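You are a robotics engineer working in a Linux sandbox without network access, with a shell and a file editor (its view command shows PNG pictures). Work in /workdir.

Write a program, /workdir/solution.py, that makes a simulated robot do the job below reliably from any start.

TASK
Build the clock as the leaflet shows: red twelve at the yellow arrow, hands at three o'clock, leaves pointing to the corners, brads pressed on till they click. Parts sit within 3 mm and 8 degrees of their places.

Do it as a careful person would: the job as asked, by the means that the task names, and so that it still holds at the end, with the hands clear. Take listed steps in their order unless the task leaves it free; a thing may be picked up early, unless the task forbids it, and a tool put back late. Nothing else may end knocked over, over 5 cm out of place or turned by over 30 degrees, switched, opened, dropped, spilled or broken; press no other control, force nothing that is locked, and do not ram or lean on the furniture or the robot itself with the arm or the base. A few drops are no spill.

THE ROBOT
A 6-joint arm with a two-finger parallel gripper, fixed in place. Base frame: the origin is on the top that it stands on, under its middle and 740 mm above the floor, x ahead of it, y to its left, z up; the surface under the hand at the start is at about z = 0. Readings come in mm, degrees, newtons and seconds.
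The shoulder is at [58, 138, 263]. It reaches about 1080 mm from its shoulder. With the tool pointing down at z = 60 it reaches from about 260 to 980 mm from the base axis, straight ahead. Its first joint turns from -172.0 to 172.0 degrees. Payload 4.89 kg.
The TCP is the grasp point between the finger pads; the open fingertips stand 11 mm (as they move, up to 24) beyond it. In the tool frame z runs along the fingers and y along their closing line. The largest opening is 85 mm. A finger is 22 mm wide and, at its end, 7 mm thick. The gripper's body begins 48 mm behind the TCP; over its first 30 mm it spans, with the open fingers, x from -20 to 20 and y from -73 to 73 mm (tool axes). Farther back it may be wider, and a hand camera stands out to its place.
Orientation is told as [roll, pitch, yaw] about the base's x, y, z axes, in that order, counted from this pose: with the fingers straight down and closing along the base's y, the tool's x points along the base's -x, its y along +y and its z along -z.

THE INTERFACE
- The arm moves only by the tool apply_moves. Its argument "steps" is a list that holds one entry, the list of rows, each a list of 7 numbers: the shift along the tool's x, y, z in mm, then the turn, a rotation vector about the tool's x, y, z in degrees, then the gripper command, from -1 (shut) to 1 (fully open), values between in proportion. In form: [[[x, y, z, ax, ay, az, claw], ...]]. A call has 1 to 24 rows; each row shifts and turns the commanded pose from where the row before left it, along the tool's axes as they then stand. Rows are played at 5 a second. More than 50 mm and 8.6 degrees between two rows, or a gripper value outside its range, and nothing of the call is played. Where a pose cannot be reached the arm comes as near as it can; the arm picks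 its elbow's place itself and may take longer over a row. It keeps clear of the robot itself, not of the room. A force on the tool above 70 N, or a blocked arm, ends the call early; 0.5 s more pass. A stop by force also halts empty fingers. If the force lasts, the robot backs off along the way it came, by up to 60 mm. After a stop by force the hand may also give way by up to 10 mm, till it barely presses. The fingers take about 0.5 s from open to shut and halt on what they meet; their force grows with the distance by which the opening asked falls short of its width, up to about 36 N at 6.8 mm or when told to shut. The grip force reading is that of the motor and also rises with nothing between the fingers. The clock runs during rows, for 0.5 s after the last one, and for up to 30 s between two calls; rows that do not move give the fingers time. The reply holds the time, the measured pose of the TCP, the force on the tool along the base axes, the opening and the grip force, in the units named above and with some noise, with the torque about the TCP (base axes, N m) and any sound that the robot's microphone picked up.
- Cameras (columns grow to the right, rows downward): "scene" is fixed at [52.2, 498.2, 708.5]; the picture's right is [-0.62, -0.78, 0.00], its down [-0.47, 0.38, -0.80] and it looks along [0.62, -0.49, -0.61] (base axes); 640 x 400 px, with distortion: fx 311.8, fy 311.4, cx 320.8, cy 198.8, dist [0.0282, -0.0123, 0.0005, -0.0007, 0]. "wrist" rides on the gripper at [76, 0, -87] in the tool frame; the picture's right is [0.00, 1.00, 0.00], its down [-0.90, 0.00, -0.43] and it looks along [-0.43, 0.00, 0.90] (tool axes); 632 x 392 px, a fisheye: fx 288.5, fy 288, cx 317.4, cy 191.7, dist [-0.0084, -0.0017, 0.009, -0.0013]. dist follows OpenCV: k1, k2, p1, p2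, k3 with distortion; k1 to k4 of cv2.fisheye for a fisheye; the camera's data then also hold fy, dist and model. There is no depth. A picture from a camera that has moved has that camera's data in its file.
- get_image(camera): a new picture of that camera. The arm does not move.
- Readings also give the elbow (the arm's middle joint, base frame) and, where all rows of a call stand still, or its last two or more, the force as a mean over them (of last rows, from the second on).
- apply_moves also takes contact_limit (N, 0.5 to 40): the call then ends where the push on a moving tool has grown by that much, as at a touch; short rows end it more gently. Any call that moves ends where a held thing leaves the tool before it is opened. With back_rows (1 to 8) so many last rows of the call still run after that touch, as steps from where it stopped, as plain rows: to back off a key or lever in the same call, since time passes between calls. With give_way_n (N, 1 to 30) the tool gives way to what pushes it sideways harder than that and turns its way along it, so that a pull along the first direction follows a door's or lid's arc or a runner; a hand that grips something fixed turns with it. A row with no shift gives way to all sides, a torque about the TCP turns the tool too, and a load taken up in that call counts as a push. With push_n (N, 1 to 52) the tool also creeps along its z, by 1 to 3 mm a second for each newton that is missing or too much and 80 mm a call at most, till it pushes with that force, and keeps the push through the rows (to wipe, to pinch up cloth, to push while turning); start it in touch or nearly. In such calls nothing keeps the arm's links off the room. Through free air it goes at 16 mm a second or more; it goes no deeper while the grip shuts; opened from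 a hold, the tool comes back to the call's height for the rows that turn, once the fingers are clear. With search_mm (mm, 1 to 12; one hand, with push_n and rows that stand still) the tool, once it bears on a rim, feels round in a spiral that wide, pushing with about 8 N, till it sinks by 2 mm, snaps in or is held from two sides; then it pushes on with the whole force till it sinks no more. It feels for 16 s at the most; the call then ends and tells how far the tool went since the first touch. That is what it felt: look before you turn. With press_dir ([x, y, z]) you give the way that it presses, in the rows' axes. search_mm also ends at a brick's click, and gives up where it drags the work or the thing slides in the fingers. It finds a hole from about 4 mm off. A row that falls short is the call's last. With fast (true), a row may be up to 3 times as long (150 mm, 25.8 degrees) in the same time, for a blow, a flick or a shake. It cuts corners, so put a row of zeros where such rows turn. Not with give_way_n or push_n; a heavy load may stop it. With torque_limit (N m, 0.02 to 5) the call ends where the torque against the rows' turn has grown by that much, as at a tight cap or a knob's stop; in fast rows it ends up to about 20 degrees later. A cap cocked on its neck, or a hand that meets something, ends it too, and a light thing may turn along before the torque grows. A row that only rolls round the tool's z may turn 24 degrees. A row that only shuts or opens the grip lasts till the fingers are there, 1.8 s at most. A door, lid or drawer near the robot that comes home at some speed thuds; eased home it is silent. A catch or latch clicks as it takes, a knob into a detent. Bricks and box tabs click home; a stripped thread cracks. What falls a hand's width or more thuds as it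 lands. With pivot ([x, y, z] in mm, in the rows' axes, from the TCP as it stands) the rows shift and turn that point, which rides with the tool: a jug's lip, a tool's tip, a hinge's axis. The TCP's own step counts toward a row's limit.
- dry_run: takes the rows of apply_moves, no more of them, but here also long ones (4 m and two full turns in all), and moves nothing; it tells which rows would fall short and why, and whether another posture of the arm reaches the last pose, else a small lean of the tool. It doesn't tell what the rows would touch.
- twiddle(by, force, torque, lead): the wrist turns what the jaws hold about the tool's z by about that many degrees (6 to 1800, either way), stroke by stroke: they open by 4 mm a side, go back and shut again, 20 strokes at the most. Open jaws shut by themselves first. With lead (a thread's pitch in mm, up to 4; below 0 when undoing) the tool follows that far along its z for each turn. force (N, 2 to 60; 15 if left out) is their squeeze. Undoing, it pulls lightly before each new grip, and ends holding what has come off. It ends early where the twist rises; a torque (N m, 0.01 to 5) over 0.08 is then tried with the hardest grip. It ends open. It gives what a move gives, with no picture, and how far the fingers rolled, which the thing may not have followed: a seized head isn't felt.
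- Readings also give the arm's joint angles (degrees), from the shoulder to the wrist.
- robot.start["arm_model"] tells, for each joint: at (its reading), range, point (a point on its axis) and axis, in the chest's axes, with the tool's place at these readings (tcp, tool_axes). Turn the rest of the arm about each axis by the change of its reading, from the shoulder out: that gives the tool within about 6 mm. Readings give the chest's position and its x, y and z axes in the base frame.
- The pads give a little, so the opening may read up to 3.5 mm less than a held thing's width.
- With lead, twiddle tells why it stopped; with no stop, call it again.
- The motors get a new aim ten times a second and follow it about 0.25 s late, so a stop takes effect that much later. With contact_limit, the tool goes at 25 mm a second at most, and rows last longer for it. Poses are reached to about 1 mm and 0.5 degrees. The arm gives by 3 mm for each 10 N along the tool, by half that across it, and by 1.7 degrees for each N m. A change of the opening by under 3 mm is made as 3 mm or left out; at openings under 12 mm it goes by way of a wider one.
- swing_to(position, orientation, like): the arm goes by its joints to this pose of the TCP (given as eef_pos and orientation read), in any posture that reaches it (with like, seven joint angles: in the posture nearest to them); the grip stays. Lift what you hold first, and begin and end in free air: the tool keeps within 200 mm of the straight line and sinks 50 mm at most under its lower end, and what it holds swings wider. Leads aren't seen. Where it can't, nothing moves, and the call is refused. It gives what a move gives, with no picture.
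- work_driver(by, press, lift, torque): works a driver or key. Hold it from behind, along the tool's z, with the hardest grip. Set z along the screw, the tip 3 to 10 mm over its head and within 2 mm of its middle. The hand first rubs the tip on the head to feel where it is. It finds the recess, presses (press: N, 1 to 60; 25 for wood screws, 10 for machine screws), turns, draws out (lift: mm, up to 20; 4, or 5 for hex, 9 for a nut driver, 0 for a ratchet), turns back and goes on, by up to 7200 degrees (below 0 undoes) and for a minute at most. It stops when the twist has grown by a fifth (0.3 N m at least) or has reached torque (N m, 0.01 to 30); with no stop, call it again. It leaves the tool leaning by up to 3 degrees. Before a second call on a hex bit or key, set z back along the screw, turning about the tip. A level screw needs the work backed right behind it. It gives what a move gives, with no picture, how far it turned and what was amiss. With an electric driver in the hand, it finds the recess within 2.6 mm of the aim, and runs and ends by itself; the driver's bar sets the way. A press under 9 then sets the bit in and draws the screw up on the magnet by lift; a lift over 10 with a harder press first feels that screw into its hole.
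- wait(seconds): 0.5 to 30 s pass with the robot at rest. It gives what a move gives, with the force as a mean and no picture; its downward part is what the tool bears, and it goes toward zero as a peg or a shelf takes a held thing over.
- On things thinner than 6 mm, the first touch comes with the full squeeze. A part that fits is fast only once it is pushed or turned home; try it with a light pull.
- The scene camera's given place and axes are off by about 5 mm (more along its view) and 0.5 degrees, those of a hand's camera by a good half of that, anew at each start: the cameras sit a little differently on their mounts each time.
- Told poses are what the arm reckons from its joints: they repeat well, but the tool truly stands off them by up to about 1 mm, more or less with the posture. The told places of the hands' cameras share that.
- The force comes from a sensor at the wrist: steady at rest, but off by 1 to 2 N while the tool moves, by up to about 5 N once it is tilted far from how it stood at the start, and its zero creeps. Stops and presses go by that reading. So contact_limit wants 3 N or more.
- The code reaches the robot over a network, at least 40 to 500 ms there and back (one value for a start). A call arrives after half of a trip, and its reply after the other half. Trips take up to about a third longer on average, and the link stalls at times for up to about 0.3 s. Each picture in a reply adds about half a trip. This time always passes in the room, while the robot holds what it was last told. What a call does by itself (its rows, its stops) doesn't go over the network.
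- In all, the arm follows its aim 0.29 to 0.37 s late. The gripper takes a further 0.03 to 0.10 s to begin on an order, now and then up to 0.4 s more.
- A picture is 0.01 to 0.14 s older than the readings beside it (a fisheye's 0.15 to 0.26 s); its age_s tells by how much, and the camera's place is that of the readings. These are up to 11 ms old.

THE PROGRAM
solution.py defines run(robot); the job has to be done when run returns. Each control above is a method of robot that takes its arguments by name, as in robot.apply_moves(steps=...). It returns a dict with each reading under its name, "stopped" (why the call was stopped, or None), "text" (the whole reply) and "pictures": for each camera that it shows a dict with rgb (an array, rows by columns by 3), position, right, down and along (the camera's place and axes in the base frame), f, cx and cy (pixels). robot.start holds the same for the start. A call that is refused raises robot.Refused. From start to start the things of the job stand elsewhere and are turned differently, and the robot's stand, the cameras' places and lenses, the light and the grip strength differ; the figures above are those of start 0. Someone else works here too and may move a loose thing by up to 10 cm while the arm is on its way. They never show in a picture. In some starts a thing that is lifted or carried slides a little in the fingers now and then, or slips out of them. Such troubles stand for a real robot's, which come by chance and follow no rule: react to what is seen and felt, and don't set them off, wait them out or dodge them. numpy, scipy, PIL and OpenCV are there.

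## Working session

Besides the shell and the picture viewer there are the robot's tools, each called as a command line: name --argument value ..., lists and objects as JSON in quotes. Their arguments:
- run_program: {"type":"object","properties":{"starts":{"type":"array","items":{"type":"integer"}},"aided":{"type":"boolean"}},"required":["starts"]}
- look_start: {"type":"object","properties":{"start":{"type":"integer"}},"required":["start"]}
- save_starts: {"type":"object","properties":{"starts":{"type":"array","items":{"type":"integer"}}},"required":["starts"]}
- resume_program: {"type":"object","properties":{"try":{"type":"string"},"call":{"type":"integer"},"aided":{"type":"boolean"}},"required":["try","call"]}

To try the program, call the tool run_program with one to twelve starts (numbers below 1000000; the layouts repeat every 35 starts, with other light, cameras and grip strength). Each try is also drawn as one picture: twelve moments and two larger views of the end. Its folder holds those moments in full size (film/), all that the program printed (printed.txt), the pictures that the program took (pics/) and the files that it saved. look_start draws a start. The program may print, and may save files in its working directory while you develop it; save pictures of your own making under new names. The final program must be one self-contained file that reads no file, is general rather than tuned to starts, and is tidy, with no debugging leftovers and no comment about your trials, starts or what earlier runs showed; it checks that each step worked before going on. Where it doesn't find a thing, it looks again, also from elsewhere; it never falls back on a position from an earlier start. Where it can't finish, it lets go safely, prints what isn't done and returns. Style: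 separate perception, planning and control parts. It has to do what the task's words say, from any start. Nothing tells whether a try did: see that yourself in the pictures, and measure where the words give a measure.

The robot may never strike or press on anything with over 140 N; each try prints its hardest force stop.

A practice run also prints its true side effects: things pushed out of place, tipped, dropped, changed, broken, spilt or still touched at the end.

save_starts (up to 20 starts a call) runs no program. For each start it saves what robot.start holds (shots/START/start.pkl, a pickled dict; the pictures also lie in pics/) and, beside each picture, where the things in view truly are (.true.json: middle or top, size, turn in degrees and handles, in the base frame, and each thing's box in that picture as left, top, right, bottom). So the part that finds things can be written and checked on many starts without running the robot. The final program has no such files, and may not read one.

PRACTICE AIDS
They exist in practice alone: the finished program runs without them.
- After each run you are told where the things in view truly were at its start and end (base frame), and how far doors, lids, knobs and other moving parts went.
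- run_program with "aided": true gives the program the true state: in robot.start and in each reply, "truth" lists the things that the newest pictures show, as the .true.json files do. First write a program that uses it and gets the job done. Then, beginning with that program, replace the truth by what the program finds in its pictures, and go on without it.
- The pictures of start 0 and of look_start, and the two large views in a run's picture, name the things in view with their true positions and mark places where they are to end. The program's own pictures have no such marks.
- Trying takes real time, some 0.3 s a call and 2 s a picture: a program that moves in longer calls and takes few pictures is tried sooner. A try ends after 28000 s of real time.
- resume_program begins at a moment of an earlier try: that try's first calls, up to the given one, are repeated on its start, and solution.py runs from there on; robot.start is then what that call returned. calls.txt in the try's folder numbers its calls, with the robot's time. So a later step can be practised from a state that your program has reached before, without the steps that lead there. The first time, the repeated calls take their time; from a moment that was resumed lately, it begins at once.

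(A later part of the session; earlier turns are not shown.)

```bash
cd /workdir && cat src/h_space.py src/b_hand.py; cat data.py
```

```text
# ======================================================================================
# Planning: free space, routes and viewpoints.
# ======================================================================================

class HeightMap:
    """The workplace as a map of heights, to test tool poses against."""

    ORIGIN, SIZE = np.array([-300.0, -900.0]), (1750, 1550)
    COARSE, STEP = 5, 0.1
    TALL = 2000.0

    def __init__(self):
        self.heights = np.zeros(self.SIZE, np.int16)
        self._widened = {}

    def add(self, triangles):
        """Raises the map to the highest corner of each triangle."""
        corners = (triangles[..., :2] - self.ORIGIN).round().astype(np.int32)
        low = np.clip(corners.min(axis=(0, 1)), 0, None)
        high = np.maximum(corners.max(axis=(0, 1)) + 1, low)
        region = self.heights[low[1]:high[1], low[0]:high[0]]
        if region.size:
            layer, tops = np.zeros_like(region), triangles[..., 2].max(axis=1)
            for k in np.argsort(tops):
                cv2.fillConvexPoly(layer, corners[k] - low, round(tops[k] / self.STEP))
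            np.maximum(region, layer, out=region)
        self._widened.clear()

    def at(self, points, margin=0):
        """The greatest height within the margin of each point."""
        cell = 1 if margin < 8 else self.COARSE
        if margin not in self._widened:
            heights = self.heights
            if cell > 1:
                heights = cv2.dilate(heights, np.ones((cell, cell), np.uint8))
                heights = np.ascontiguousarray(heights[cell // 2::cell, cell // 2::cell])
            size = 2 * round(margin / cell) + 1
            self._widened[margin] = cv2.dilate(
                heights, cv2.getStructuringElement(cv2.MORPH_ELLIPSE, (size, size)))
        heights = self._widened[margin]
        index = ((points[..., :2] - self.ORIGIN + 0.5) / cell).astype(int)
        return self.STEP * heights[np.clip(index[..., 1], 0, heights.shape[0] - 1),
                                   np.clip(index[..., 0], 0, heights.shape[1] - 1)]

    def clearance(self, tools, points, margin):
        """For each tool pose, how high the lowest of these points on the tool stays."""
        clouds = (placed_by(batch, points) for batch in batches(tools, 100))
        return np.concatenate([(cloud[..., 2] - self.at(cloud, margin)).min(axis=1)
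                               for cloud in clouds])


def pad_points(opening, gap=0.0):
    """Points on the fingertips, all the way from this opening to one that is a gap wider a side."""
    half, tip = opening / 2, fingertip(opening)
    pads = both_sides((-11, half, tip - 38), (11, half + 7 + gap, tip))
    points = np.concatenate([box_points(*pad, 3.2) for pad in pads])
    return points[(np.abs(points[:, 0]) > 10.9) | (points[:, 2] > tip - 0.1)]


def hand_points(opening):
    return np.concatenate([box_points(*part, 13) for part in finger_links(opening) + HAND_BODY])


def placed_by(tools, points):
    return points @ tools[:, :3, :3].transpose(0, 2, 1) + tools[:, None, :3, 3]


def nearest_to_segment(points, start, end):
    """For each row, the least distance of its points from its segment."""
    along, points = (end - start)[:, None], points - start[:, None]
    share = np.clip(np.sum(points * along, axis=2) / np.sum(along * along, axis=2), 0, 1)
    return np.linalg.norm(points - share[..., None] * along, axis=2).min(axis=1)


def hand_clear(tools, space, opening):
    return space.clearance(tools, hand_points(opening), 7) > 4


def map_of(scene, but=None, overhangs=True):
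    """The heights of the workplace; walls are taken to stand close behind and beside the mat.

    The overhangs are the leaning leaflet and the edge of the robot's stand."""
    space = HeightMap()
    space.add(stand_triangles(0 if overhangs else 45))
    if scene.mat is not None:
        x, y = MAT_HALF
        space.add(apply(scene.mat, sheet(rectangle(MAT_HALF))))
        for near, far in (((-2000, y + 225), (2000, 2000)), ((-2000, -y), (-x - 200, 2000))):
            space.add(apply(scene.mat, box((*near, 0), (*far, HeightMap.TALL))))
        (width, length), lean = LEAFLET_HALF, np.radians(LEAFLET_LEAN)
        space.add(apply(scene.leaflet, box((-width, 0, 0), (width, 200, 3))))
        half = width + 2 if overhangs else width - 70
        for up in np.arange(0, 2 * length, 8.0):
            top, back = 6 + (up + 8) * np.cos(lean), 2 * length * np.sin(lean) + 30
            space.add(apply(scene.leaflet, box((-half, up * np.sin(lean) - 2, 0), (half, back, top))))
    if scene.plaque is not None:
        space.add(apply(scene.plaque, np.concatenate(PLAQUE_SOLID)))
    for T, half in zip(scene.racks, RACK_HALVES):
        space.add(apply(T, rack_solid(half)))
    for part in scene.parts:
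        if part is not but:
            space.add(part.solid)
    return space


class NookMap(HeightMap):
    """A map that also knows of the room under the overhangs, which can't be entered from above."""

    def __init__(self, scene, but=None):
        self.whole, self.under = map_of(scene, but), map_of(scene, but, overhangs=False)
        self.board = scene.leaflet @ pose(rotation=turn(X, -LEAFLET_LEAN))

    def at(self, points, margin=0):
        headroom = np.where(np.linalg.norm(points[..., :2], axis=-1) < 330,
                            STAND_PLATE[0, 2] - points[..., 2], apply(invert(self.board), points)[..., 1])
        return np.where(headroom > margin + 9, self.under.at(points, margin), self.whole.at(points, margin))


class Planner:
    """Chooses tool poses that the arm reaches without touching anything, and ways to them."""

    LINK_RADIUS = 62
    UNSEEN = 48.0    # how high a part may reach that lies where none is known

    def __init__(self, kinematics):
        self.kinematics = kinematics
        self.barred = []    # poses that the robot has found out of reach

    def is_barred(self, tools):
        near = np.zeros(len(tools), bool)
        for tool in self.barred:
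            near |= ((np.linalg.norm((tools - tool)[:, :3, 3], axis=1) < 12)
                     & (np.sum(tools[:, :3, :3] * tool[:3, :3], axis=(1, 2)) > 2.995))
        return near

    def postures(self, tools, space, opening):
        """For each pose the joints, whether the arm takes it without coming near itself, and
        whether its links and the hand's body stay clear of the workplace."""
        joints, reached = self.kinematics.inverse(tools)
        _, points, axes = self.kinematics.forward(joints)
        hand = placed_by(tools, hand_points(opening))
        wrist = np.stack([tools[:, :3, 3] - length * tools[:, :3, 2]
                          for length in (170, 205, 245, 280)] + [points[:, 4]], axis=1)
        elbow = points[:, 2] + 131 * axes[:, 1]
        for start, end, room in ((points[:, 0], points[:, 1], 143), (points[:, 1], elbow, 135)):
            reached &= nearest_to_segment(hand, start, end) > 90
            reached &= nearest_to_segment(wrist, start, end) > room
        forearm = np.linspace(points[:, 3], points[:, 2], 6, axis=1)
        links = np.concatenate([forearm, wrist[:, [0, 2, 4]]], axis=1)
        room = (links[..., 2] - space.at(links, self.LINK_RADIUS)).min(axis=1)
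        return joints, reached, (room > self.LINK_RADIUS) & hand_clear(tools, space, opening)

    def arm_clear(self, tools, space, opening):
        """Which poses are in reach with the hand's body and the arm's links clear."""
        good = hand_clear(tools, space, opening) & ~self.is_barred(tools)
        if good.any():
            _, reached, clear = self.postures(tools[good], space, opening)
            good[good] = reached & clear
        return good

    def sweep(self, start, goal):
        """Poses from start to goal, turning the way round that the last joint allows."""
        joints = self.kinematics.inverse(np.array([start, goal]))[0]
        swing = joints[1] - joints[0]
        spin = swing[0] - swing[-1]
        spin += wrap(yaw_of(goal) - yaw_of(start) - spin)
        lean = angle(start[:3, 2], goal[:3, 2])
        count = int(max(distance(start, goal) / 36, np.hypot(spin, lean) / 6.5)) + 1
        return np.array([tool_pose(start[:3, 3] + share * (goal[:3, 3] - start[:3, 3]),
                                   yaw_of(start) + share * spin,
                                   start[:3, 2] + share * (goal[:3, 2] - start[:3, 2]))
                         for share in np.linspace(0, 1, count + 1)[1:]])

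    def routes(self, start, goal, space, opening, gap, load):
        """Yields free ways between two poses: straight, over the top, or by way of the middle.

        The arm may rise out of a tight spot, and work its way out of a strained posture."""
        def lifted(T, height):
            return shifted(T, max(0, height - T[2, 3]) * Z)

        def middle(T):
            base = self.kinematics.points[0] * (1, 1, 0)
            position = base + 400 * unit((T[:3, 3] - base) * (1, 1, 0)) + T[2, 3] * Z
            return tool_pose(position, yaw_of(T))

        ways = [[]]
        for heights in ((75, 95, 115, 140), (175, 215, 335)):
            ends = [(lifted(start, height), lifted(goal, height)) for height in heights]
            ways += [[up, down] for up, down in ends]
            for up, down in ends[1:]:
                ways += [[up, middle(up), down], [up, middle(down), down],
                         [up, middle(up), middle(down), down], [middle(up), middle(down)],
                         [middle(up), down], [up, middle(down)]]
        tips = np.vstack([pad_points(opening), load])
        least = min(gap, space.clearance(np.array([start, goal]), tips, 5).min() - 1)
        for stations in ways:
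            stations = [start] + stations + [goal]
            way = np.concatenate([self.sweep(a, b) for a, b in zip(stations, stations[1:])])
            fine = np.array([blend(a, b, share) for a, b in zip([start, *way], way)
                             for share in (0.25, 0.5, 0.75, 1)])
            aside = np.minimum(*(np.linalg.norm((fine - end)[:, :2, 3], axis=1) for end in (start, goal)))
            low = placed_by(fine, tips)[..., 2].min(axis=1) < self.UNSEEN
            if ((space.clearance(fine, tips, 5) < np.where(aside > 15, gap, least))
                    | (low & (aside > 15))).any():
                continue
            poses = np.array([start, *way])
            joints, reached, clear = self.postures(poses, space, opening)
            reached |= ~np.logical_or.accumulate(reached)
            clear |= [np.linalg.norm((T - start)[:2, 3]) + np.linalg.norm(turn_between(T, start)) < 8
                      for T in poses]
            if (reached & clear).all() and np.abs(np.diff(joints, axis=0)).max() < 40:
                yield way

    def viewpoint(self, target, reach, space, opening, gap, now, wish=None, unlike=()):
        """A tool pose from which the hand camera sees the target from about that far.

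        wish is the line of sight that is preferred; those in unlike are to be avoided."""
        candidates, costs, sights = [], [], []
        for yaw in np.arange(-180, 180, 15.0):
            forward, left = turn(Z, yaw) @ X, turn(Z, yaw) @ Y
            for pitch, roll in ((0, 0), (12, 0), (25, 0), (40, 0), (-14, 0), (-28, 0), (-42, 0),
                                (0, 20), (0, -20), (-20, 20), (-20, -20), (20, 20), (20, -20)):
                direction = -Z + np.tan(np.radians(pitch)) * forward + np.tan(np.radians(roll)) * left
                T = tool_pose((0, 0, 0), yaw, direction)
                for slant, longer in ((28, 1), (10, 1), (22, 1.25), (0, 1.25), (10, 1.6)):
                    sight = T[:3, :3] @ turn(Y, -slant) @ Z
                    position = target - longer * reach * sight - T[:3, :3] @ CAMERA_PLACE
                    candidates.append(shifted(T, position))
                    sights.append(sight)
                    costs.append(np.hypot(pitch, roll) / 30 + 4 * (longer - 1) + (28 - slant) / 60)
        candidates, costs, sights = np.array(candidates), np.array(costs), np.array(sights)
        costs += np.abs(wrap(yaw_of(candidates) - yaw_of(now))) / 250
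        costs += np.clip(angle(sights, -Z) - 45, 0, None) / 8
        if wish is not None:
            costs += angle(sights, wish) / 12
        for other in unlike:
            costs += np.clip(42 - angle(sights, other), 0, None) / 8
        for back in (25, 45, 70):
            blocker = target - back * sights
            costs += 3 * (space.at(blocker) > blocker[:, 2] + 2)
        order = np.argsort(costs)
        for batch in np.array_split(order, 12):
            batch = batch[space.clearance(candidates[batch], pad_points(opening), 5) > gap]
            yield from candidates[batch[self.arm_clear(candidates[batch], space, opening)]]
# ======================================================================================
# The robot's hand and stand.
# ======================================================================================

WIDEST = 85.0
CAMERA_PLACE = np.array([76.0, 0.0, -87.0])
HAND_BODY = [((-20, -73, -95), (20, 73, -48)), ((-56, -42, -160), (42, 42, -88)),
             ((42, -20, -125), (100, 20, -78))]
STAND_PLATE = np.array([(-112, -218, 70), (150, 152, 101)])


def fingertip(opening):
    """How far the fingertips stand beyond the TCP."""
    return np.interp(opening, [0, 15, 30, 43, 60, 72, 85], [24, 24.2, 23.3, 21.8, 18.8, 15.6, 11])


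def both_sides(low, high):
    return [(low, high), ((low[0], -high[1], low[2]), (high[0], -low[1], high[2]))]


def finger_links(opening):
    half, tip = opening / 2, fingertip(opening)
    return (both_sides((-14, half, tip - 58), (14, half + 28, tip - 38))
            + both_sides((-20, half, tip - 75), (20, min(73, half + 48), tip - 52)))


def hand_boxes(opening):
    """What the hand covers in its own camera's picture."""
    half, tip = opening / 2, fingertip(opening)
    return (both_sides((-11.5, half - 0.5, tip - 38), (11.5, half + 9, tip + 0.8))
            + both_sides((-20, half - 2, -90), (20, half + 42, tip - 33))
            + [((-22, -40, -100), (24, 40, -46))])


def hand_triangles(opening):
    return np.concatenate([box(*part) for part in hand_boxes(opening)])


def stand_triangles(cut_back=0):
    """The plate that the arm stands on, its shoulder and the camera mast."""
    return np.concatenate([box(STAND_PLATE[0] * (1, 1, 0), STAND_PLATE[1] - cut_back * X),
                           lathe([(70, 0), (70, 330), (0, 330)], at=(60, 0, 0)),
                           lathe([(52, 0), (52, 900), (0, 900)], at=(-100, -165, 0))])
from lib import *
from crop import save,bright,grid,lab
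import pickle,os,time
np.set_printoptions(suppress=True,linewidth=170,precision=2)
RUNS=['007_start5','007_start10','008_start0','008_start28','009_start56','009_start69','009_start46','009_start41','009_start50','009_start64']
def load(r):
    o,M,T,st=pickle.load(open(f'runs/{r}/shots.pkl','rb')); cam=Camera()
    V={}
    for x in o: V.setdefault(x[0],[]).append(View(cam,*x[1:]))
    f=f'runs/{r}/cal.pkl'
    if not os.path.exists(f):
        plq=[t for t in T if t['name'].startswith('clock')][0]
        P0=pose([*plq['centre'][:2],28],turn(Z,plq['yaw']))
        def place(x,v): return invert(v.told@nudged(np.eye(4),x[6:12]))@nudged(P0,x[:6])
        x,sc=align(PLAQUE,V['cal'],place,[5,5,5,.2,.2,2,4,4,4,.5,.5,.5],(5,4,2.5,1.5,1,.5,.3,.3))
        print(r,x.round(2),round(sc,2)); cam.seat=nudged(np.eye(4),x[6:12]); P=nudged(P0,x[:6])
        pts=apply(P,np.array([(a,b,-20) for a in np.linspace(-150,150,20) for b in (-115,115)]))
        ch=np.median(np.concatenate([sampled(v.layer('chroma'),v.project(pts[v.shows(pts)])[None])[0] for v in V['cal']]),0)[:2]
        pickle.dump((cam.seat,ch,P),open(f,'wb'))
    cam.seat,cam.mat_chroma,P=pickle.load(open(f,'rb'))
    return V,M,T,P
def crop(v,P,w,n=300,draw=(),layer=None):
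    P=np.array(P,float); e=v.eye; d=unit(P-e); ex=np.cross(d,Z); ex=unit(ex if np.linalg.norm(ex)>.05 else -v.pose[:3,0]); ey=np.cross(ex,d)
    a=(np.arange(n)+.5)/n*w-w/2; G=P+a[None,:,None]*ex-a[:,None,None]*ey
    src=v.rgb if layer is None else np.dstack([(255*v.layer(l)).astype(np.uint8) for l in (layer*3)[:3]])
    im=bright(cv2.remap(src,v.project(G).astype(np.float32),None,cv2.INTER_CUBIC)).copy()
    for sh,T in draw:
        sh=getattr(sh,'shape',sh) if not isinstance(sh,np.ndarray) else sh
        Q=apply(T,sh.points[sh.visible_edges(apply(invert(T),e))[0]]) if hasattr(sh,'points') else apply(T,sh)
        Q=e+(Q-e)*(((P-e)@d)/((Q-e)@d))[:,None]-P
        for q in Q: cv2.circle(im,(int((q@ex/w+.5)*n*8-4),int((-q@ey/w+.5)*n*8-4)),7,(255,0,255),-1,cv2.LINE_AA,3)
    return im
def kind_of(name):
    return {'cream':RING,'short':HOUR_HAND,'long':MINUTE_HAND,'gold':GOLD_GEAR,'teal':TEAL_GEAR,'orange':ORANGE_GEAR,'white':WHITE_GEAR,'wooden':BOBBIN,'red':RED_FLOWER,'yellow':YELLOW_FLOWER,'blue':BLUE_FLOWER,'green':SPRIG}.get(name.split()[0])
def scene(r):
    V,M,T,P=load(r); S=Scene(); S.camera=V['cal'][0].camera
    S.plaque,S.mat,S.leaflet,S.racks,pp=pickle.load(open(f'runs/{r}/scene.pkl','rb'))
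    KK={k.name:k for k in globals().values() if isinstance(k,Kind)}
    S.parts=[Part(KK[n],p,q) for n,p,q in pp]; return V,M,T,S
def nearest(vs,h,n=3): return sorted([v for v in vs if v.shows(h)[0]],key=lambda v:np.linalg.norm(v.eye-h))[:n]
import json,glob
from dev_state_io import load_scene
def run_data(r,ck=None):
    """scene at checkpoint ck (default last) and views by call number"""
    C,L=pickle.load(open(f'runs/{r}/ck.pkl','rb')); S=load_scene(C[ck or max(C)],Scene()); V={}
    files=sorted(f for f in glob.glob(f'runs/{r}/pics/*_wrist.png') if not f.endswith('/000_wrist.png'))
    files.sort(key=lambda f:int(os.path.basename(f).split('_')[0]))
    class Lazy(dict):
        def __missing__(self,n):
            k=[x[0] for x in L].index(n); f=files[k]; p=json.load(open(f[:-3]+'json')); p['rgb']=cv2.imread(f)[...,::-1].copy()
            self[n]=View(S.camera,p,L[k][1],L[k][2]); return self[n]
    V=Lazy(); V.numbers=[x[0] for x in L]; V.C=C; return S,V
def raw_views(r,S,n=None):
    """views of a run without checkpoints (opening taken as 85)"""
    C,L=pickle.load(open('runs/046_start21/ck.pkl','rb'))
    fs=sorted(glob.glob(f'runs/{r}/pics/*_wrist.png'),key=lambda f:int(f.split('/')[-1].split('_')[0]))
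    def pic(f):
        p=json.load(open(f[:-3]+'json')); p['rgb']=cv2.imread(f)[...,::-1].copy(); return p
    f0=sorted(glob.glob('runs/046_start21/pics/*_wrist.png'),key=lambda f:int(f.split('/')[-1].split('_')[0]))[1]
    mount=invert(L[0][1])@View(S.camera,pic(f0),np.eye(4),85).told
    return [View(S.camera,pic(f),View(S.camera,pic(f),np.eye(4),85).told@invert(mount),85) for f in fs[1:n]]
def raw(r):
    """(call number, picture dict) of each wrist picture of a run without checkpoints"""
    fs=sorted(glob.glob(f'runs/{r}/pics/*_wrist.png'),key=lambda f:int(f.split('/')[-1].split('_')[0]))[1:]
    ns=[int(l.split()[0]) for l in open(f'runs/{r}/calls.txt') if 'get_image' in l]
    return dict(zip(ns,fs))
def pic(f):
    p=json.load(open(f[:-3]+'json')); p['rgb']=cv2.imread(f)[...,::-1].copy(); return p
def mount():
    C,L=pickle.load(open('runs/059_start115/ck.pkl','rb'))
    f0=sorted(glob.glob('runs/059_start115/pics/*_wrist.png'),key=lambda f:int(f.split('/')[-1].split('_')[0]))[-1]
    return invert(L[-1][1])@View(Camera(),pic(f0),np.eye(4),85).told
def tidy_run(r):
    """scene as found at the start of a run without checkpoints, and its views by call"""
    R=raw(r); S=Scene(); M=mount()
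    class Lazy(dict):
        def __missing__(self,n):
            p=pic(R[n]); self[n]=View(S.camera,p,View(S.camera,p,np.eye(4),85).told@invert(M),85); return self[n]
    V=Lazy(); V.numbers=list(R); f=f'runs/{r}/scene0.pkl'
    if not os.path.exists(f):
        vs=[V[n] for n in V.numbers[:27]]
        S.find_plaque(vs[:3]); S.find_mat(vs[:3]); k=3+sum(np.linalg.norm((v.eye-S.plaque[:3,3])[:2])<200 for v in vs[3:10]); vs=vs[:k+17]; print('cal',S.calibrate(vs[3:k])); S.find_racks(vs[3:]); S.find_parts(S.missing(),vs[k:])
        pickle.dump(dict(plaque=S.plaque,mat=S.mat,leaflet=S.leaflet,racks=S.racks,seat=S.camera.seat,chroma=S.camera.mat_chroma,parts=[(p.kind.name,p.pose,p.quality,None) for p in S.parts]),open(f,'wb'))
    load_scene(pickle.load(open(f,'rb')),S); return S,V
def seat_first(S,n):
    for seat in SEATS[:n]:
        p=first(p for p in S.parts if p.kind is seat.kind and p.seat is None)
        if p is None: p=Part(seat.kind,None,1); S.parts.append(p)
        p.pose,p.seat=S.plaque@seat.pose,seat
def start_of():
    C,L=pickle.load(open('runs/059_start115/ck.pkl','rb')); return C[max(C)]['start']
```

```bash
cd /workdir && cat src/c_parts.py; cat t_a.py
```

```text
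# ======================================================================================
# The kit: what its parts look like, where they are held and where they belong.
# A part's z runs along its bore or stem, from the face that it rests on when in place.
# ======================================================================================

# Log-chroma against the mat, its spread along and across the hue, and the log-lightness.
COLOURS = {
    "mat": ((0.0, 0.001), 0.045, 0.04, (-9, 9)),
    "white": ((0.07, 0.03), 0.045, 0.04, (-0.8, 9)),
    "silver": ((0.06, 0.01), 0.04, 0.05, (-1.0, 9)),
    "mirror": ((0.06, 0.01), 2.0, 2.0, (-9, 9)),
    "cream": ((0.10, 0.12), 0.09, 0.04, (-0.8, 9)),
    "black": ((0.06, 0.06), 0.35, 0.2, (-9, -0.8)),
    "wood": ((0.26, 0.32), 0.16, 0.06, (-9, 9)),
    "teal": ((-0.68, 0.0), 0.38, 0.14, (-9, 9)),
    "gold": ((0.28, 0.84), 0.36, 0.09, (-9, 9)),
    "orange": ((0.64, 0.59), 0.33, 0.1, (-9, 9)),
    "red": ((1.05, 0.1), 0.58, 0.2, (-9, 9)),
    "yellow": ((0.22, 0.95), 0.45, 0.13, (-9, 9)),
    "blue": ((-0.3, -0.37), 0.28, 0.13, (-9, 9)),
    "green": ((-0.37, 0.72), 0.48, 0.24, (-9, 9)),
}
PALE_COLOURS = ("white", "silver", "cream")

BORE = 3.7
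STEM = 14.0


def tube(inner, outer, bottom, top, sides=24):
    return lathe([(inner, bottom), (outer, bottom), (outer, top), (inner, top), (inner, bottom)],
                 sides)


def rod(radius, bottom, top, sides=24, at=(0, 0, 0)):
    return lathe([(0, bottom), (radius, bottom), (radius, top), (0, top)], sides, at)


class Handle:
    """Where the jaws can take a part: closing along its y turned by any of the sides, round a point
    that lies the offset along that line. They bear on upright lines: (across, bottom, top).

    A handle that is taken endways closes along the part's z instead."""

    def __init__(self, width, lines, sides=range(0, 360, 15), offset=0.0, awkward=0.0, endways=False):
        self.width, self.offset, self.awkward = width, offset, awkward
        self.sides = spins(sides) @ pose(rotation=turn(X, 90 * endways))
        self.lines = [np.array([(across, offset, z) for z in np.arange(bottom + 0.25, top, 0.5)])
                      for across, bottom, top in lines]


class Kind:
    """A kind of part: the coloured pieces that one sees, and the solid that one can touch.

    slack is how far the part's true outline may stray from that of its pieces, lying_tilt its tilt
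    when it lies loose, and spot the radius of the patch of colour by which it is first noticed."""

    def __init__(self, name, pieces, handles, solid=None, middle=None, is_round=True, slack=0.3,
                 lying_tilt=0, is_soft=False, spot=None):
        self.name, self.handles, self.is_round, self.slack = name, handles, is_round, slack
        self.lying_tilt, self.is_soft, self.spot = lying_tilt, is_soft, spot
        self.colours = [colour for colour, _ in pieces]
        self.shape = Shape([triangles for _, triangles in pieces])
        self.solid = self.shape.triangles if solid is None else np.concatenate(solid)
        self.corners = np.unique(self.solid.reshape(-1, 3).round(2), axis=0)
        self.has_stem = self.corners[:, 2].min() < -1
        low, high = self.shape.vertices.min(axis=0), self.shape.vertices.max(axis=0)
        self.middle = (low + high) / 2 if middle is None else np.array(middle, float)
        self.radius = np.linalg.norm(self.shape.vertices - self.middle, axis=1).max()

    def looks_like(self, other):
        mains = {self.colours[0], other.colours[0]}
        return len(mains) == 1 or mains <= set(PALE_COLOURS)

    def squeezes(self, width):
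        """The openings to ask for in turn, to hold the part where it is this wide: a soft one gently."""
        if not self.is_soft:
            return [(width - 8) * (width > 22)]
        return width * np.array([0.91, 0.84, 0.765] if width > 30 else [0.68])


def gear(colour, inner, root, tip):
    pieces = [tube(inner, root, 0, 3.8, 36), lathe([(tip, 0), (tip, 3.8)], 36), tube(BORE, 7.8, 0, 12)]
    return Kind(f"{colour} gear", [(colour, piece) for piece in pieces],
                [Handle(16, [(0, 4, 12)]), Handle(2 * tip, [(0, 0, 4)], awkward=6)],
                [rod(tip, 0, 4), rod(8, 0, 12)], slack=0.4, spot=tip - 1.5)


def clock_hand(name, length, half_width, widest_at):
    outline = [(2.25, 6), (half_width, widest_at), (0, length), (-half_width, widest_at),
               (-2.25, 6)]
    blade_in_sight = Handle(14, [(0, 0, 9)], (255, 270, 285))
    return Kind(name, [("black", tube(BORE, 6.85, 0, 8.7)), ("black", prism(outline, 0.5, 2.2))],
                [blade_in_sight, Handle(14, [(0, 0, 9)], awkward=2)], middle=(0, 0, 4.5),
                is_round=False, spot=7)


def stem():
    return lathe([(0, -STEM), (1.5, -STEM), (3, 3 - STEM), (3, 0.5)], 12)


def flower(colour):
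    head = lathe([(0, 6.2), (8.5, 6.2), (17.8, 10.7), (17.8, 11.7), (16, 15.2), (2.5, 19.5),
                  (0, 19.5)], 21)
    return Kind(f"{colour} flower",
                [(colour, head), ("green", stem()), ("green", rod(6, 0.5, 6.2, 16))],
                [Handle(35, [(0, 6, 18)])], [stem(), rod(6, 0, 6, 12), rod(17.5, 6, 18)],
                (0, 0, 8), slack=1.0, lying_tilt=54)


def sprig():
    def blade(direction, length, half_width, heights):
        along = np.array([0.2, 0.4, 0.6, 0.8, 1, 0.8, 0.6, 0.4, 0.2])
        across = np.array([0.45, 0.66, 1, 0.85, 0, -0.85, -1, -0.66, -0.45])
        arch = np.polyval(np.polyfit((0.2, 0.6, 1), heights, 2), along)
        corners = np.stack([half_width * across, length * along, arch], axis=1)
        return "green", sheet(corners) @ turn(Z, direction).T

    def span(side):
        """The grip from the back of the hub to the rim of the fan."""
        across, along, _ = turn(Z, -side) @ fan
        return Handle(along + 26, [(0, 0, 9.5), (across, 4, 12)], [side], (along + 6) / 2,
                      6 + (side / 40) ** 2)

    hub, fan = lathe([(0, 0), (8, 0), (8, 11), (0, 14)]), np.array([0, 19, 0])
    blades = [blade(-1.5, 36, 6.55, (7, 9, 7)), blade(31.5, 28, 7, (6, 7.5, 8)),
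              blade(-34.5, 28, 7, (6, 7.5, 8))]
    return Kind("leaf sprig", [("green", hub), ("green", stem()), *blades],
                [Handle(16, [(0, 0, 13)]), *map(span, (-42, -28, -14, 14, 28, 42)),
                 Handle(2 * STEM, [(0, -2, 2)], (0, 180), awkward=8, endways=True),
                 Handle(6, [(0, -11, -2)], awkward=8),
                 Handle(3, [(0, -27, -19)], [0], 8.5, awkward=12, endways=True)],
                [stem(), rod(8, 0, 14), rod(17, 7, 10, at=fan)], (0, 9, 4), is_round=False, slack=0.6,
                lying_tilt=90, is_soft=True, spot=12)


RING = Kind("dial ring", [("cream", tube(43.5, 62, 0, 8, 72))],
            [Handle(20, [(0, 0, 8)], offset=52)])
TWELVE = (0, 53, 8)
BOBBIN = Kind("bobbin", [("wood", tube(BORE, 8, 0, 13))], [Handle(16, [(0, 0, 13)])])
TEAL_GEAR, GOLD_GEAR = gear("teal", 16.3, 20.7, 23.8), gear("gold", 20.2, 24.6, 27.7)
WHITE_GEAR, ORANGE_GEAR = gear("white", 12.1, 16.7, 19.8), gear("orange", 21.1, 25.5, 28.6)
HOUR_HAND = clock_hand("hour hand", 34, 5.3, 23.5)
MINUTE_HAND = clock_hand("minute hand", 53, 3.7, 38)
CLOCK_HANDS = (HOUR_HAND, MINUTE_HAND)
# Where the fingertips go to guide a blade: how far along it and below it, and with what opening.
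BLADE_GUIDES = {HOUR_HAND: (26, 1, 12.5), MINUTE_HAND: (38, 5.5, 9.5)}
DOME = lathe([(0, 7.2), (8.1, 7.2), (7.6, 9.2), (6.4, 10.8), (4.2, 11.7), (0, 12)])
BRAD = Kind("brad", [("silver", DOME), ("mirror", tube(3.2, 8, 0, 7.2))], [Handle(16, [(0, 0, 8)])])
# A brad that may lie any way up: as it is sought by its colour, and as it is fitted by its edges.
BRAD_BY_COLOUR, BRAD_BY_EDGES = (
    Kind("brad", [(colour, DOME), (colour, lathe([(0, 0), (8, 0), (8, 7.2)])),
                  ("black", lathe([(0, -0.1), (3.2, -0.1)]))], []) for colour in ("silver", "mirror"))
BLUE_FLOWER, RED_FLOWER, YELLOW_FLOWER = flower("blue"), flower("red"), flower("yellow")
SPRIG = sprig()
# The most striking kinds come first, so that duller ones are not sought where they lie.
KINDS = [RING, ORANGE_GEAR, GOLD_GEAR, TEAL_GEAR, BLUE_FLOWER, RED_FLOWER, YELLOW_FLOWER, SPRIG,
         WHITE_GEAR, MINUTE_HAND, HOUR_HAND, BOBBIN, BRAD]

# The plaque's frame lies in the middle of its face, y toward the yellow arrow.
PLAQUE_HALF, PLAQUE_THICKNESS = (130, 95), 20
BOSS_RADIUS, BOSS_HEIGHT, DIAL_HEIGHT = 43, 6, 7
POSTS = {"teal": (-95.4, -58.0, 18), "gold": (-97.3, 52.2, 18), "white": (-55.1, 69.1, 31),
         "orange": (-88.4, -3.0, 31), "arbor": (0, 0, 34.5)}
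EYELETS = [(60, 67.6), (98, 27), (98, -27), (60, -67.6), (108, 74.6), (108, -74.6)]


def rectangle(half, height=0):
    return [(sx * half[0], sy * half[1], height) for sx, sy in ((-1, -1), (1, -1), (1, 1), (-1, 1))]


def post(x, y, height):
    return lathe([(3, 0), (3, height - 2), (1.6, height), (0, height)], 12, (x, y, 0))


BOARD = box((*np.negative(PLAQUE_HALF), -PLAQUE_THICKNESS), (*PLAQUE_HALF, 0))
PLAQUE = Shape([BOARD, lathe([(BOSS_RADIUS, BOSS_HEIGHT), (0, BOSS_HEIGHT)], 64),
                sheet([(0, 66, 0.1), (9, 87, 0.1), (-9, 87, 0.1)]),
                *(lathe([(6.25, 0.1), (3.5, 0.1)], 16, (x, y, 0)) for x, y in EYELETS),
                *(post(*place) for place in POSTS.values())], spacing=3)
PLAQUE_SOLID = [BOARD, rod(BOSS_RADIUS, 0, BOSS_HEIGHT + 1, 48),
                *(post(*place) for place in POSTS.values())]
ARROW = (0, 80, 0)


class Seat:
    """A part's place on the plaque; entry is how far above it the part first engages."""

    def __init__(self, name, kind, place, height, entry, yaw=None):
        self.name, self.kind, self.entry, self.any_turn = name, kind, entry, yaw is None
        self.pose = pose((*place[:2], height), turn(Z, yaw or 0))


def on_post(name, kind, post_name, height, yaw=None):
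    return Seat(name, kind, POSTS[post_name], height, POSTS[post_name][2] - height, yaw)


# The seats in the leaflet's order.
SEATS = [
    Seat("dial ring", RING, (0, 0), 0, BOSS_HEIGHT + 3, yaw=0),
    on_post("bobbin for the white gear", BOBBIN, "white", 0),
    on_post("bobbin for the orange gear", BOBBIN, "orange", 0),
    on_post("teal gear", TEAL_GEAR, "teal", 0),
    on_post("gold gear", GOLD_GEAR, "gold", 0),
    on_post("white gear", WHITE_GEAR, "white", 13),
    on_post("orange gear", ORANGE_GEAR, "orange", 13),
    on_post("hour hand", HOUR_HAND, "arbor", 10, yaw=-90),
    on_post("minute hand", MINUTE_HAND, "arbor", 19, yaw=0),
    on_post("brad of the teal gear", BRAD, "teal", 13),
    on_post("brad of the gold gear", BRAD, "gold", 13),
    on_post("brad of the white gear", BRAD, "white", 26),
    on_post("brad of the orange gear", BRAD, "orange", 26),
    on_post("brad of the hands", BRAD, "arbor", 29.5),
    Seat("blue flower", BLUE_FLOWER, EYELETS[0], 0, STEM),
    Seat("upper red flower", RED_FLOWER, EYELETS[1], 0, STEM),
    Seat("yellow flower", YELLOW_FLOWER, EYELETS[2], 0, STEM),
    Seat("lower red flower", RED_FLOWER, EYELETS[3], 0, STEM),
    Seat("upper leaves", SPRIG, EYELETS[4], 0, STEM, yaw=-47),
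    Seat("lower leaves", SPRIG, EYELETS[5], 0, STEM, yaw=-133),
]
FREE_SWING = 120    # how far a sprig can be turned in its eyelet before it meets a flower
# The seats that are looked at once more at the end, in groups that lie close together.
AUDITS = [[SEATS[k] for k in group] for group in ((0, 7, 8), (14, 15, 18), (16, 17, 19))]

# The workplace: a mat, two wooden racks on it, and the leaflet leaning at its far edge.
MAT_HALF, MAT_TOP = (420, 170), 8.0
MAT = Shape([sheet(rectangle(MAT_HALF))], spacing=6)
RACK_HALVES, RACK_HEIGHT = [(125, 20), (55, 20)], 18.0
RACKS = [Shape([sheet(rectangle(half))], spacing=3) for half in RACK_HALVES]
LEAFLET_HALF, LEAFLET_LEAN = (210.5, 151), 29
LEAFLET = Shape([(sheet(rectangle(LEAFLET_HALF)) + (0, LEAFLET_HALF[1], 0))
                 @ turn(X, 90 - LEAFLET_LEAN).T + 6 * Z], spacing=6)


def rack_solid(half):
    return box((-half[0], -half[1], -RACK_HEIGHT), (*half, 0))
import lib,sys; lib.note=lambda *a:None
from data import *
R=raw(sys.argv[1]); ns=[n for n in R if int(sys.argv[2])<=n<=int(sys.argv[3])]; print(len(R),ns)
save('v/a.png',grid([lab(bright(cv2.resize(pic(R[n])['rgb'][20:330,130:500],(266,223),interpolation=cv2.INTER_AREA)).copy(),str(n)) for n in ns[:30]],6))
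```

```bash
cd /workdir && grep -n "==" runs/061_start332/log.txt | tail -8; grep -n "minute" runs/061_start332/log.txt | head -40; python3 t_a.py 061_start332 1484 1503
```

```text
273:== #937 search t=1487 cpu=429/350MB
283:== #1041 search t=1761 cpu=625/350MB
285:== #1054 search t=1824 cpu=695/350MB
303:== #1220 search t=2200 cpu=895/350MB
312:== #1319 search t=2448 cpu=1058/350MB
315:== #1339 search t=2530 cpu=1118/350MB
318:== #1361 search t=2626 cpu=1179/350MB
365:== #1571 end t=3332 cpu=1667/350MB
259:== #890 minute hand t=1424 cpu=421/350MB
260:    894 take minute hand [615.68 268.38   7.17] 0.0 w 14 5.5 tilt 0.0 0.09 tip [0. 0. 2.] short 0.0
264:DROPPED minute hand [544.7 180.1  91.4] 15 18
266:minute hand: the part has slipped out of the fingers
267:    inspect 921 minute hand [557. 194.  12.] True [557. 194.  11.] tilt 0 q 1.46 T:[-0.6  0.3  1.1] yaw+0.4 tilt 0/0
268:    925 take minute hand [557.37 194.05   6.53] 0.0 w 14 5.5 tilt 0.0 0.09 tip [0. 0. 3.] short 0.0
272:DROPPED minute hand [509.1 137.  104.1] 10 13
274:    inspect 951 minute hand [493.  93.  38.] False T:[-5.9 76.3 -3.3] yaw-109.6 tilt 6/0
275:    inspect 957 minute hand [521.  89.  67.] False dubious [486. 109.  34.] 0.64 T:[-0.6 60.1  0.9] yaw-114.3 tilt 6/33
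276:    inspect 963 minute hand [508. 105.  38.] False T:[-10.6  65.9  -3.3] yaw-83.0 tilt 6/0
277:minute hand: the part has slipped out of the fingers
279:    inspect 1020 minute hand [ 457. -176.   30.] False T:[ 53.5 341.    4.8] yaw-46.9 tilt 6/0
280:    inspect 1028 minute hand [ 480. -243.    8.] False T:[ 36.5 396.4  20.4] yaw+136.9 tilt 6/117
281:    inspect 1034 minute hand [457. -74.  34.] False T:[ 20.5 210.6  -9.9] yaw-161.6 tilt 6/72
284:    inspect 1053 minute hand [515. 145.  36.] False dubious [518. 148.  32.] 0.69 T:[-0.   0.2  0.3] yaw+0.3 tilt 6/6
286:    inspect 1066 minute hand [588.  73.  30.] False T:[-92.2  55.2  15.6] yaw-77.9 tilt 6/141
287:    inspect 1072 minute hand [510.  47.  27.] False T:[ -7.4 117.7  -5.8] yaw-23.8 tilt 6/65
288:    inspect 1079 minute hand [ 228. -183.   13.] False dubious [ 218. -187.   32.] 0.62 T:[259.8 350.5   2.7] yaw-136.8 tilt 6/0
290:    inspect 1166 minute hand [ 305. -333.   19.] False T:[173.7 465.7  18.4] yaw+166.8 tilt 6/79
291:    inspect 1173 minute hand [ 260. -223.   19.] False T:[251.6 355.8  17.8] yaw+40.1 tilt 6/23
292:    inspect 1181 minute hand [ 453. -251.   18.] False T:[ 36.4 407.   -3.5] yaw+78.9 tilt 6/114
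293:    inspect 1187 minute hand [518. 148.  32.] True [518. 148.  33.] tilt 0 q 0.70 T:[-0.2  0.4  2.4] yaw-0.1 tilt 6/0
294:    1191 take minute hand [518.3  147.63  28.21] 0.0 w 14 5.5 tilt 0.0 0.09 tip [ 5.3 -5.3  1. ] short 0.0
296:    inspect 1203 minute hand [518. 148.  33.] True [518. 148.  33.] tilt 0 q 0.64 T:[-0.2  0.7  2.5] yaw-0.7 tilt 6/0
297:minute hand: the part does not seem to lie as it did
298:    1207 take minute hand [518.22 147.6   28.11] 0.0 w 14 5.5 tilt 0.0 0.09 tip [ 5.3 -5.3  1. ] short 0.0
302:DROPPED minute hand [432.3  50.8 114.3] 21 24
304:    inspect 1234 minute hand [517.  71.  45.] False dubious [512.  58.  36.] 0.70 T:[ -0.6 -40.3   3.8] yaw+118.0 tilt 38/0
305:    inspect 1243 minute hand [ 444. -126.   31.] False T:[ 48.2 182.2  20.1] yaw-16.6 tilt 38/62
306:minute hand: the part has slipped out of the fingers
308:    inspect 1300 minute hand [ 482. -243.    8.] False T:[ 39.9 285.2  25.5] yaw-162.6 tilt 38/116
309:    inspect 1306 minute hand [ 254. -216.   17.] False T:[263.1 237.   24.9] yaw-95.7 tilt 38/105
310:    inspect 1312 minute hand [ 280. -345.   21.] False T:[201.9 369.5  24.3] yaw+29.7 tilt 38/155
313:    inspect 1332 minute hand [517. 170.  31.] False T:[   1.2 -147.2    9.6] yaw-81.4 tilt 38/171
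314:    inspect 1338 minute hand [476. -50.  32.] False T:[ 7.4 71.3  6.6] yaw-163.9 tilt 38/11
316:    inspect 1353 minute hand [486.   2.  38.] True [509.  58.  35.] tilt 166 q 0.79 T:[ 1.1 -0.2  2.8] yaw+175.0 tilt 38/166
317:    inspect 1360 minute hand [509.  58.  35.] False T:[ 1.1 -0.2  2.8] yaw+175.0 tilt 38/166
319:    inspect 1375 minute hand [604.  79.  30.] False T:[-87.6 -26.4  12. ] yaw-171.1 tilt 38/127
320:    inspect 1382 minute hand [558.  34.  32.] False T:[-73.5 -12.9  12.6] yaw+29.7 tilt 38/125
321:minute hand: there is no way to grip the part
370 [1484, 1487, 1490, 1493, 1496, 1499, 1502]
```

View /workdir/v/a.png

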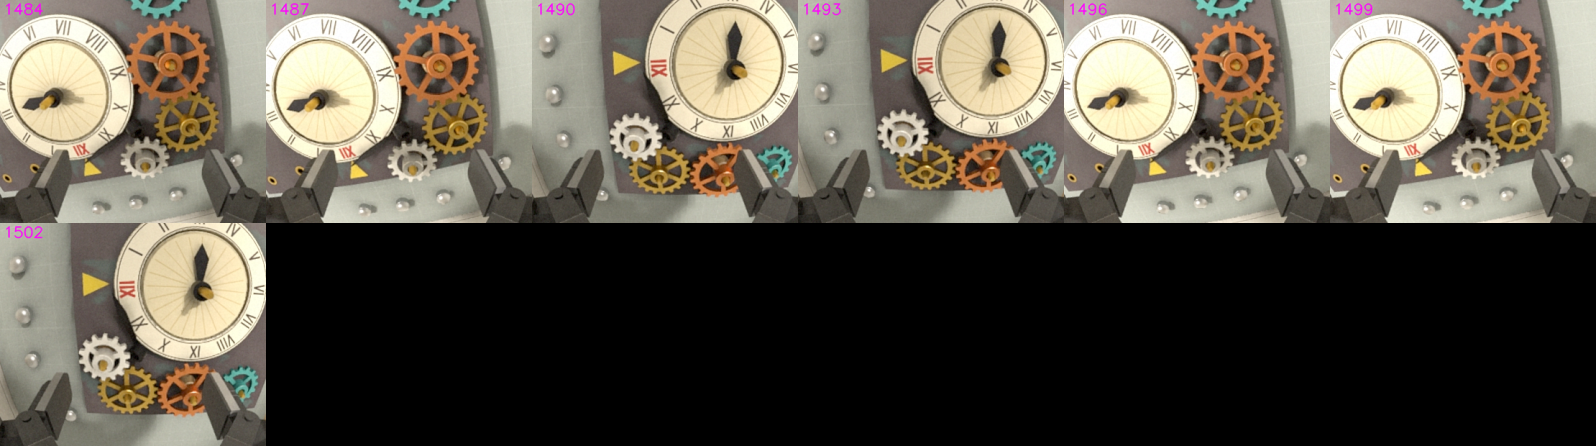

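```bash
cd /workdir && grep -n "==" runs/061_start325/log.txt | tail -8; tail -40 runs/061_start325/log.txt | cut -c1-170; python3 t_a.py 061_start325 480 540
```

```text
133:== #606 search t=961 cpu=213/352MB
136:== #622 search t=998 cpu=218/352MB
144:== #724 search t=1168 cpu=251/352MB
147:== #744 search t=1203 cpu=259/352MB
149:== #757 search t=1224 cpu=264/352MB
168:== #928 search t=1527 cpu=328/352MB
173:== #958 search t=1592 cpu=342/352MB
179:== #979 end t=1633 cpu=353/352MB
    SURVEY 647 17
    inspect 709 bobbin [ 229. -484.   10.] False T:none
    inspect 716 bobbin [  22. -257.   15.] False T:none
    723 on seat 0.14 [-0.1  -0.39 10.83] [ 0. -0.  0.]
== #724 search t=1168 cpu=251/352MB
    inspect 737 bobbin [ 562. -125.    9.] False T:none
    inspect 743 bobbin [ 577. -124.    8.] False T:none
== #744 search t=1203 cpu=259/352MB
    inspect 756 bobbin [ 301. -426.   35.] False T:[238.4  22.5 -19.7] yaw+0.0 tilt 90/42
== #757 search t=1224 cpu=264/352MB
    inspect 770 bobbin [ 151. -441.   16.] False T:none
    inspect 776 bobbin [  73. -554.    7.] False T:none
    inspect 782 bobbin [ 303. -416.   29.] False T:[187.1  52.7   6.1] yaw+0.0 tilt 0/78
    SURVEY 782 26
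    inspect 872 bobbin [ 226. -482.    8.] False T:none
    inspect 879 bobbin [ 224. -126.   14.] False T:none
    inspect 886 bobbin [ 540. -403.   16.] True [ 540. -404.   15.] tilt 86 q 1.19 T:[-0.7  0.8 -0.1] yaw+0.0 tilt 90/86
    inspect 892 bobbin [ 540. -404.   15.] True [ 539. -403.   16.] tilt 93 q 0.70 T:[-0.5 -0.  -1.1] yaw+0.0 tilt 90/93
bobbin for the orange gear: there is no way to grip the part
    inspect 899 bobbin [ 539. -403.   16.] True [ 539. -403.   16.] tilt 91 q 0.92 T:[-0.4 -0.1 -1.3] yaw+0.0 tilt 90/91
bobbin for the orange gear: there is no way to grip the part
    inspect 906 bobbin [ 539. -403.   16.] True [ 539. -403.   16.] tilt 91 q 1.06 T:[-0.3 -0.1 -1. ] yaw+0.0 tilt 90/91
bobbin for the orange gear: there is no way to grip the part
    inspect 913 bobbin [ 539. -403.   16.] True [ 539. -403.   16.] tilt 91 q 0.94 T:[-0.4 -0.1 -1.4] yaw+0.0 tilt 90/91
bobbin for the orange gear: there is no way to grip the part
    inspect 920 bobbin [ 539. -403.   16.] True [ 539. -403.   17.] tilt 91 q 0.90 T:[-0.4 -0.2 -1.5] yaw+0.0 tilt 90/91
bobbin for the orange gear: there is no way to grip the part
    inspect 927 bobbin [ 539. -403.   17.] False T:[-0.4 -0.2 -1.5] yaw+0.0 tilt 90/91
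== #928 search t=1527 cpu=328/352MB
    inspect 943 bobbin [ 674. -500.   10.] False T:[-135.4   97.3    5.5] yaw+0.0 tilt 90/72
    inspect 950 bobbin [ 538. -403.   16.] True [ 540. -403.   16.] tilt 93 q 1.03 T:[-0.8 -0.1 -1.2] yaw+0.0 tilt 90/93
bobbin for the orange gear: there is no way to grip the part
    inspect 957 bobbin [ 540. -403.   16.] False T:[-0.8 -0.1 -1.2] yaw+0.0 tilt 90/93
== #958 search t=1592 cpu=342/352MB
    inspect 971 bobbin [ 539. -403.   16.] True [ 539. -402.   15.] tilt 92 q 0.75 T:[-0.4 -0.7 -0.3] yaw+0.0 tilt 90/92
bobbin for the orange gear: there is no way to grip the part
    inspect 978 bobbin [ 539. -402.   15.] True [ 539. -403.   16.] tilt 88 q 0.63 T:[-0.5 -0.3 -1.4] yaw+0.0 tilt 90/88
bobbin for the orange gear: there is no way to grip the part
FAILED the bobbin for the orange gear could not be put in place
== #979 end t=1633 cpu=353/352MB
262 [480, 483, 487, 490, 493, 497, 500, 504, 508, 511, 514, 517, 520, 523, 526, 529, 532, 535, 538]
```

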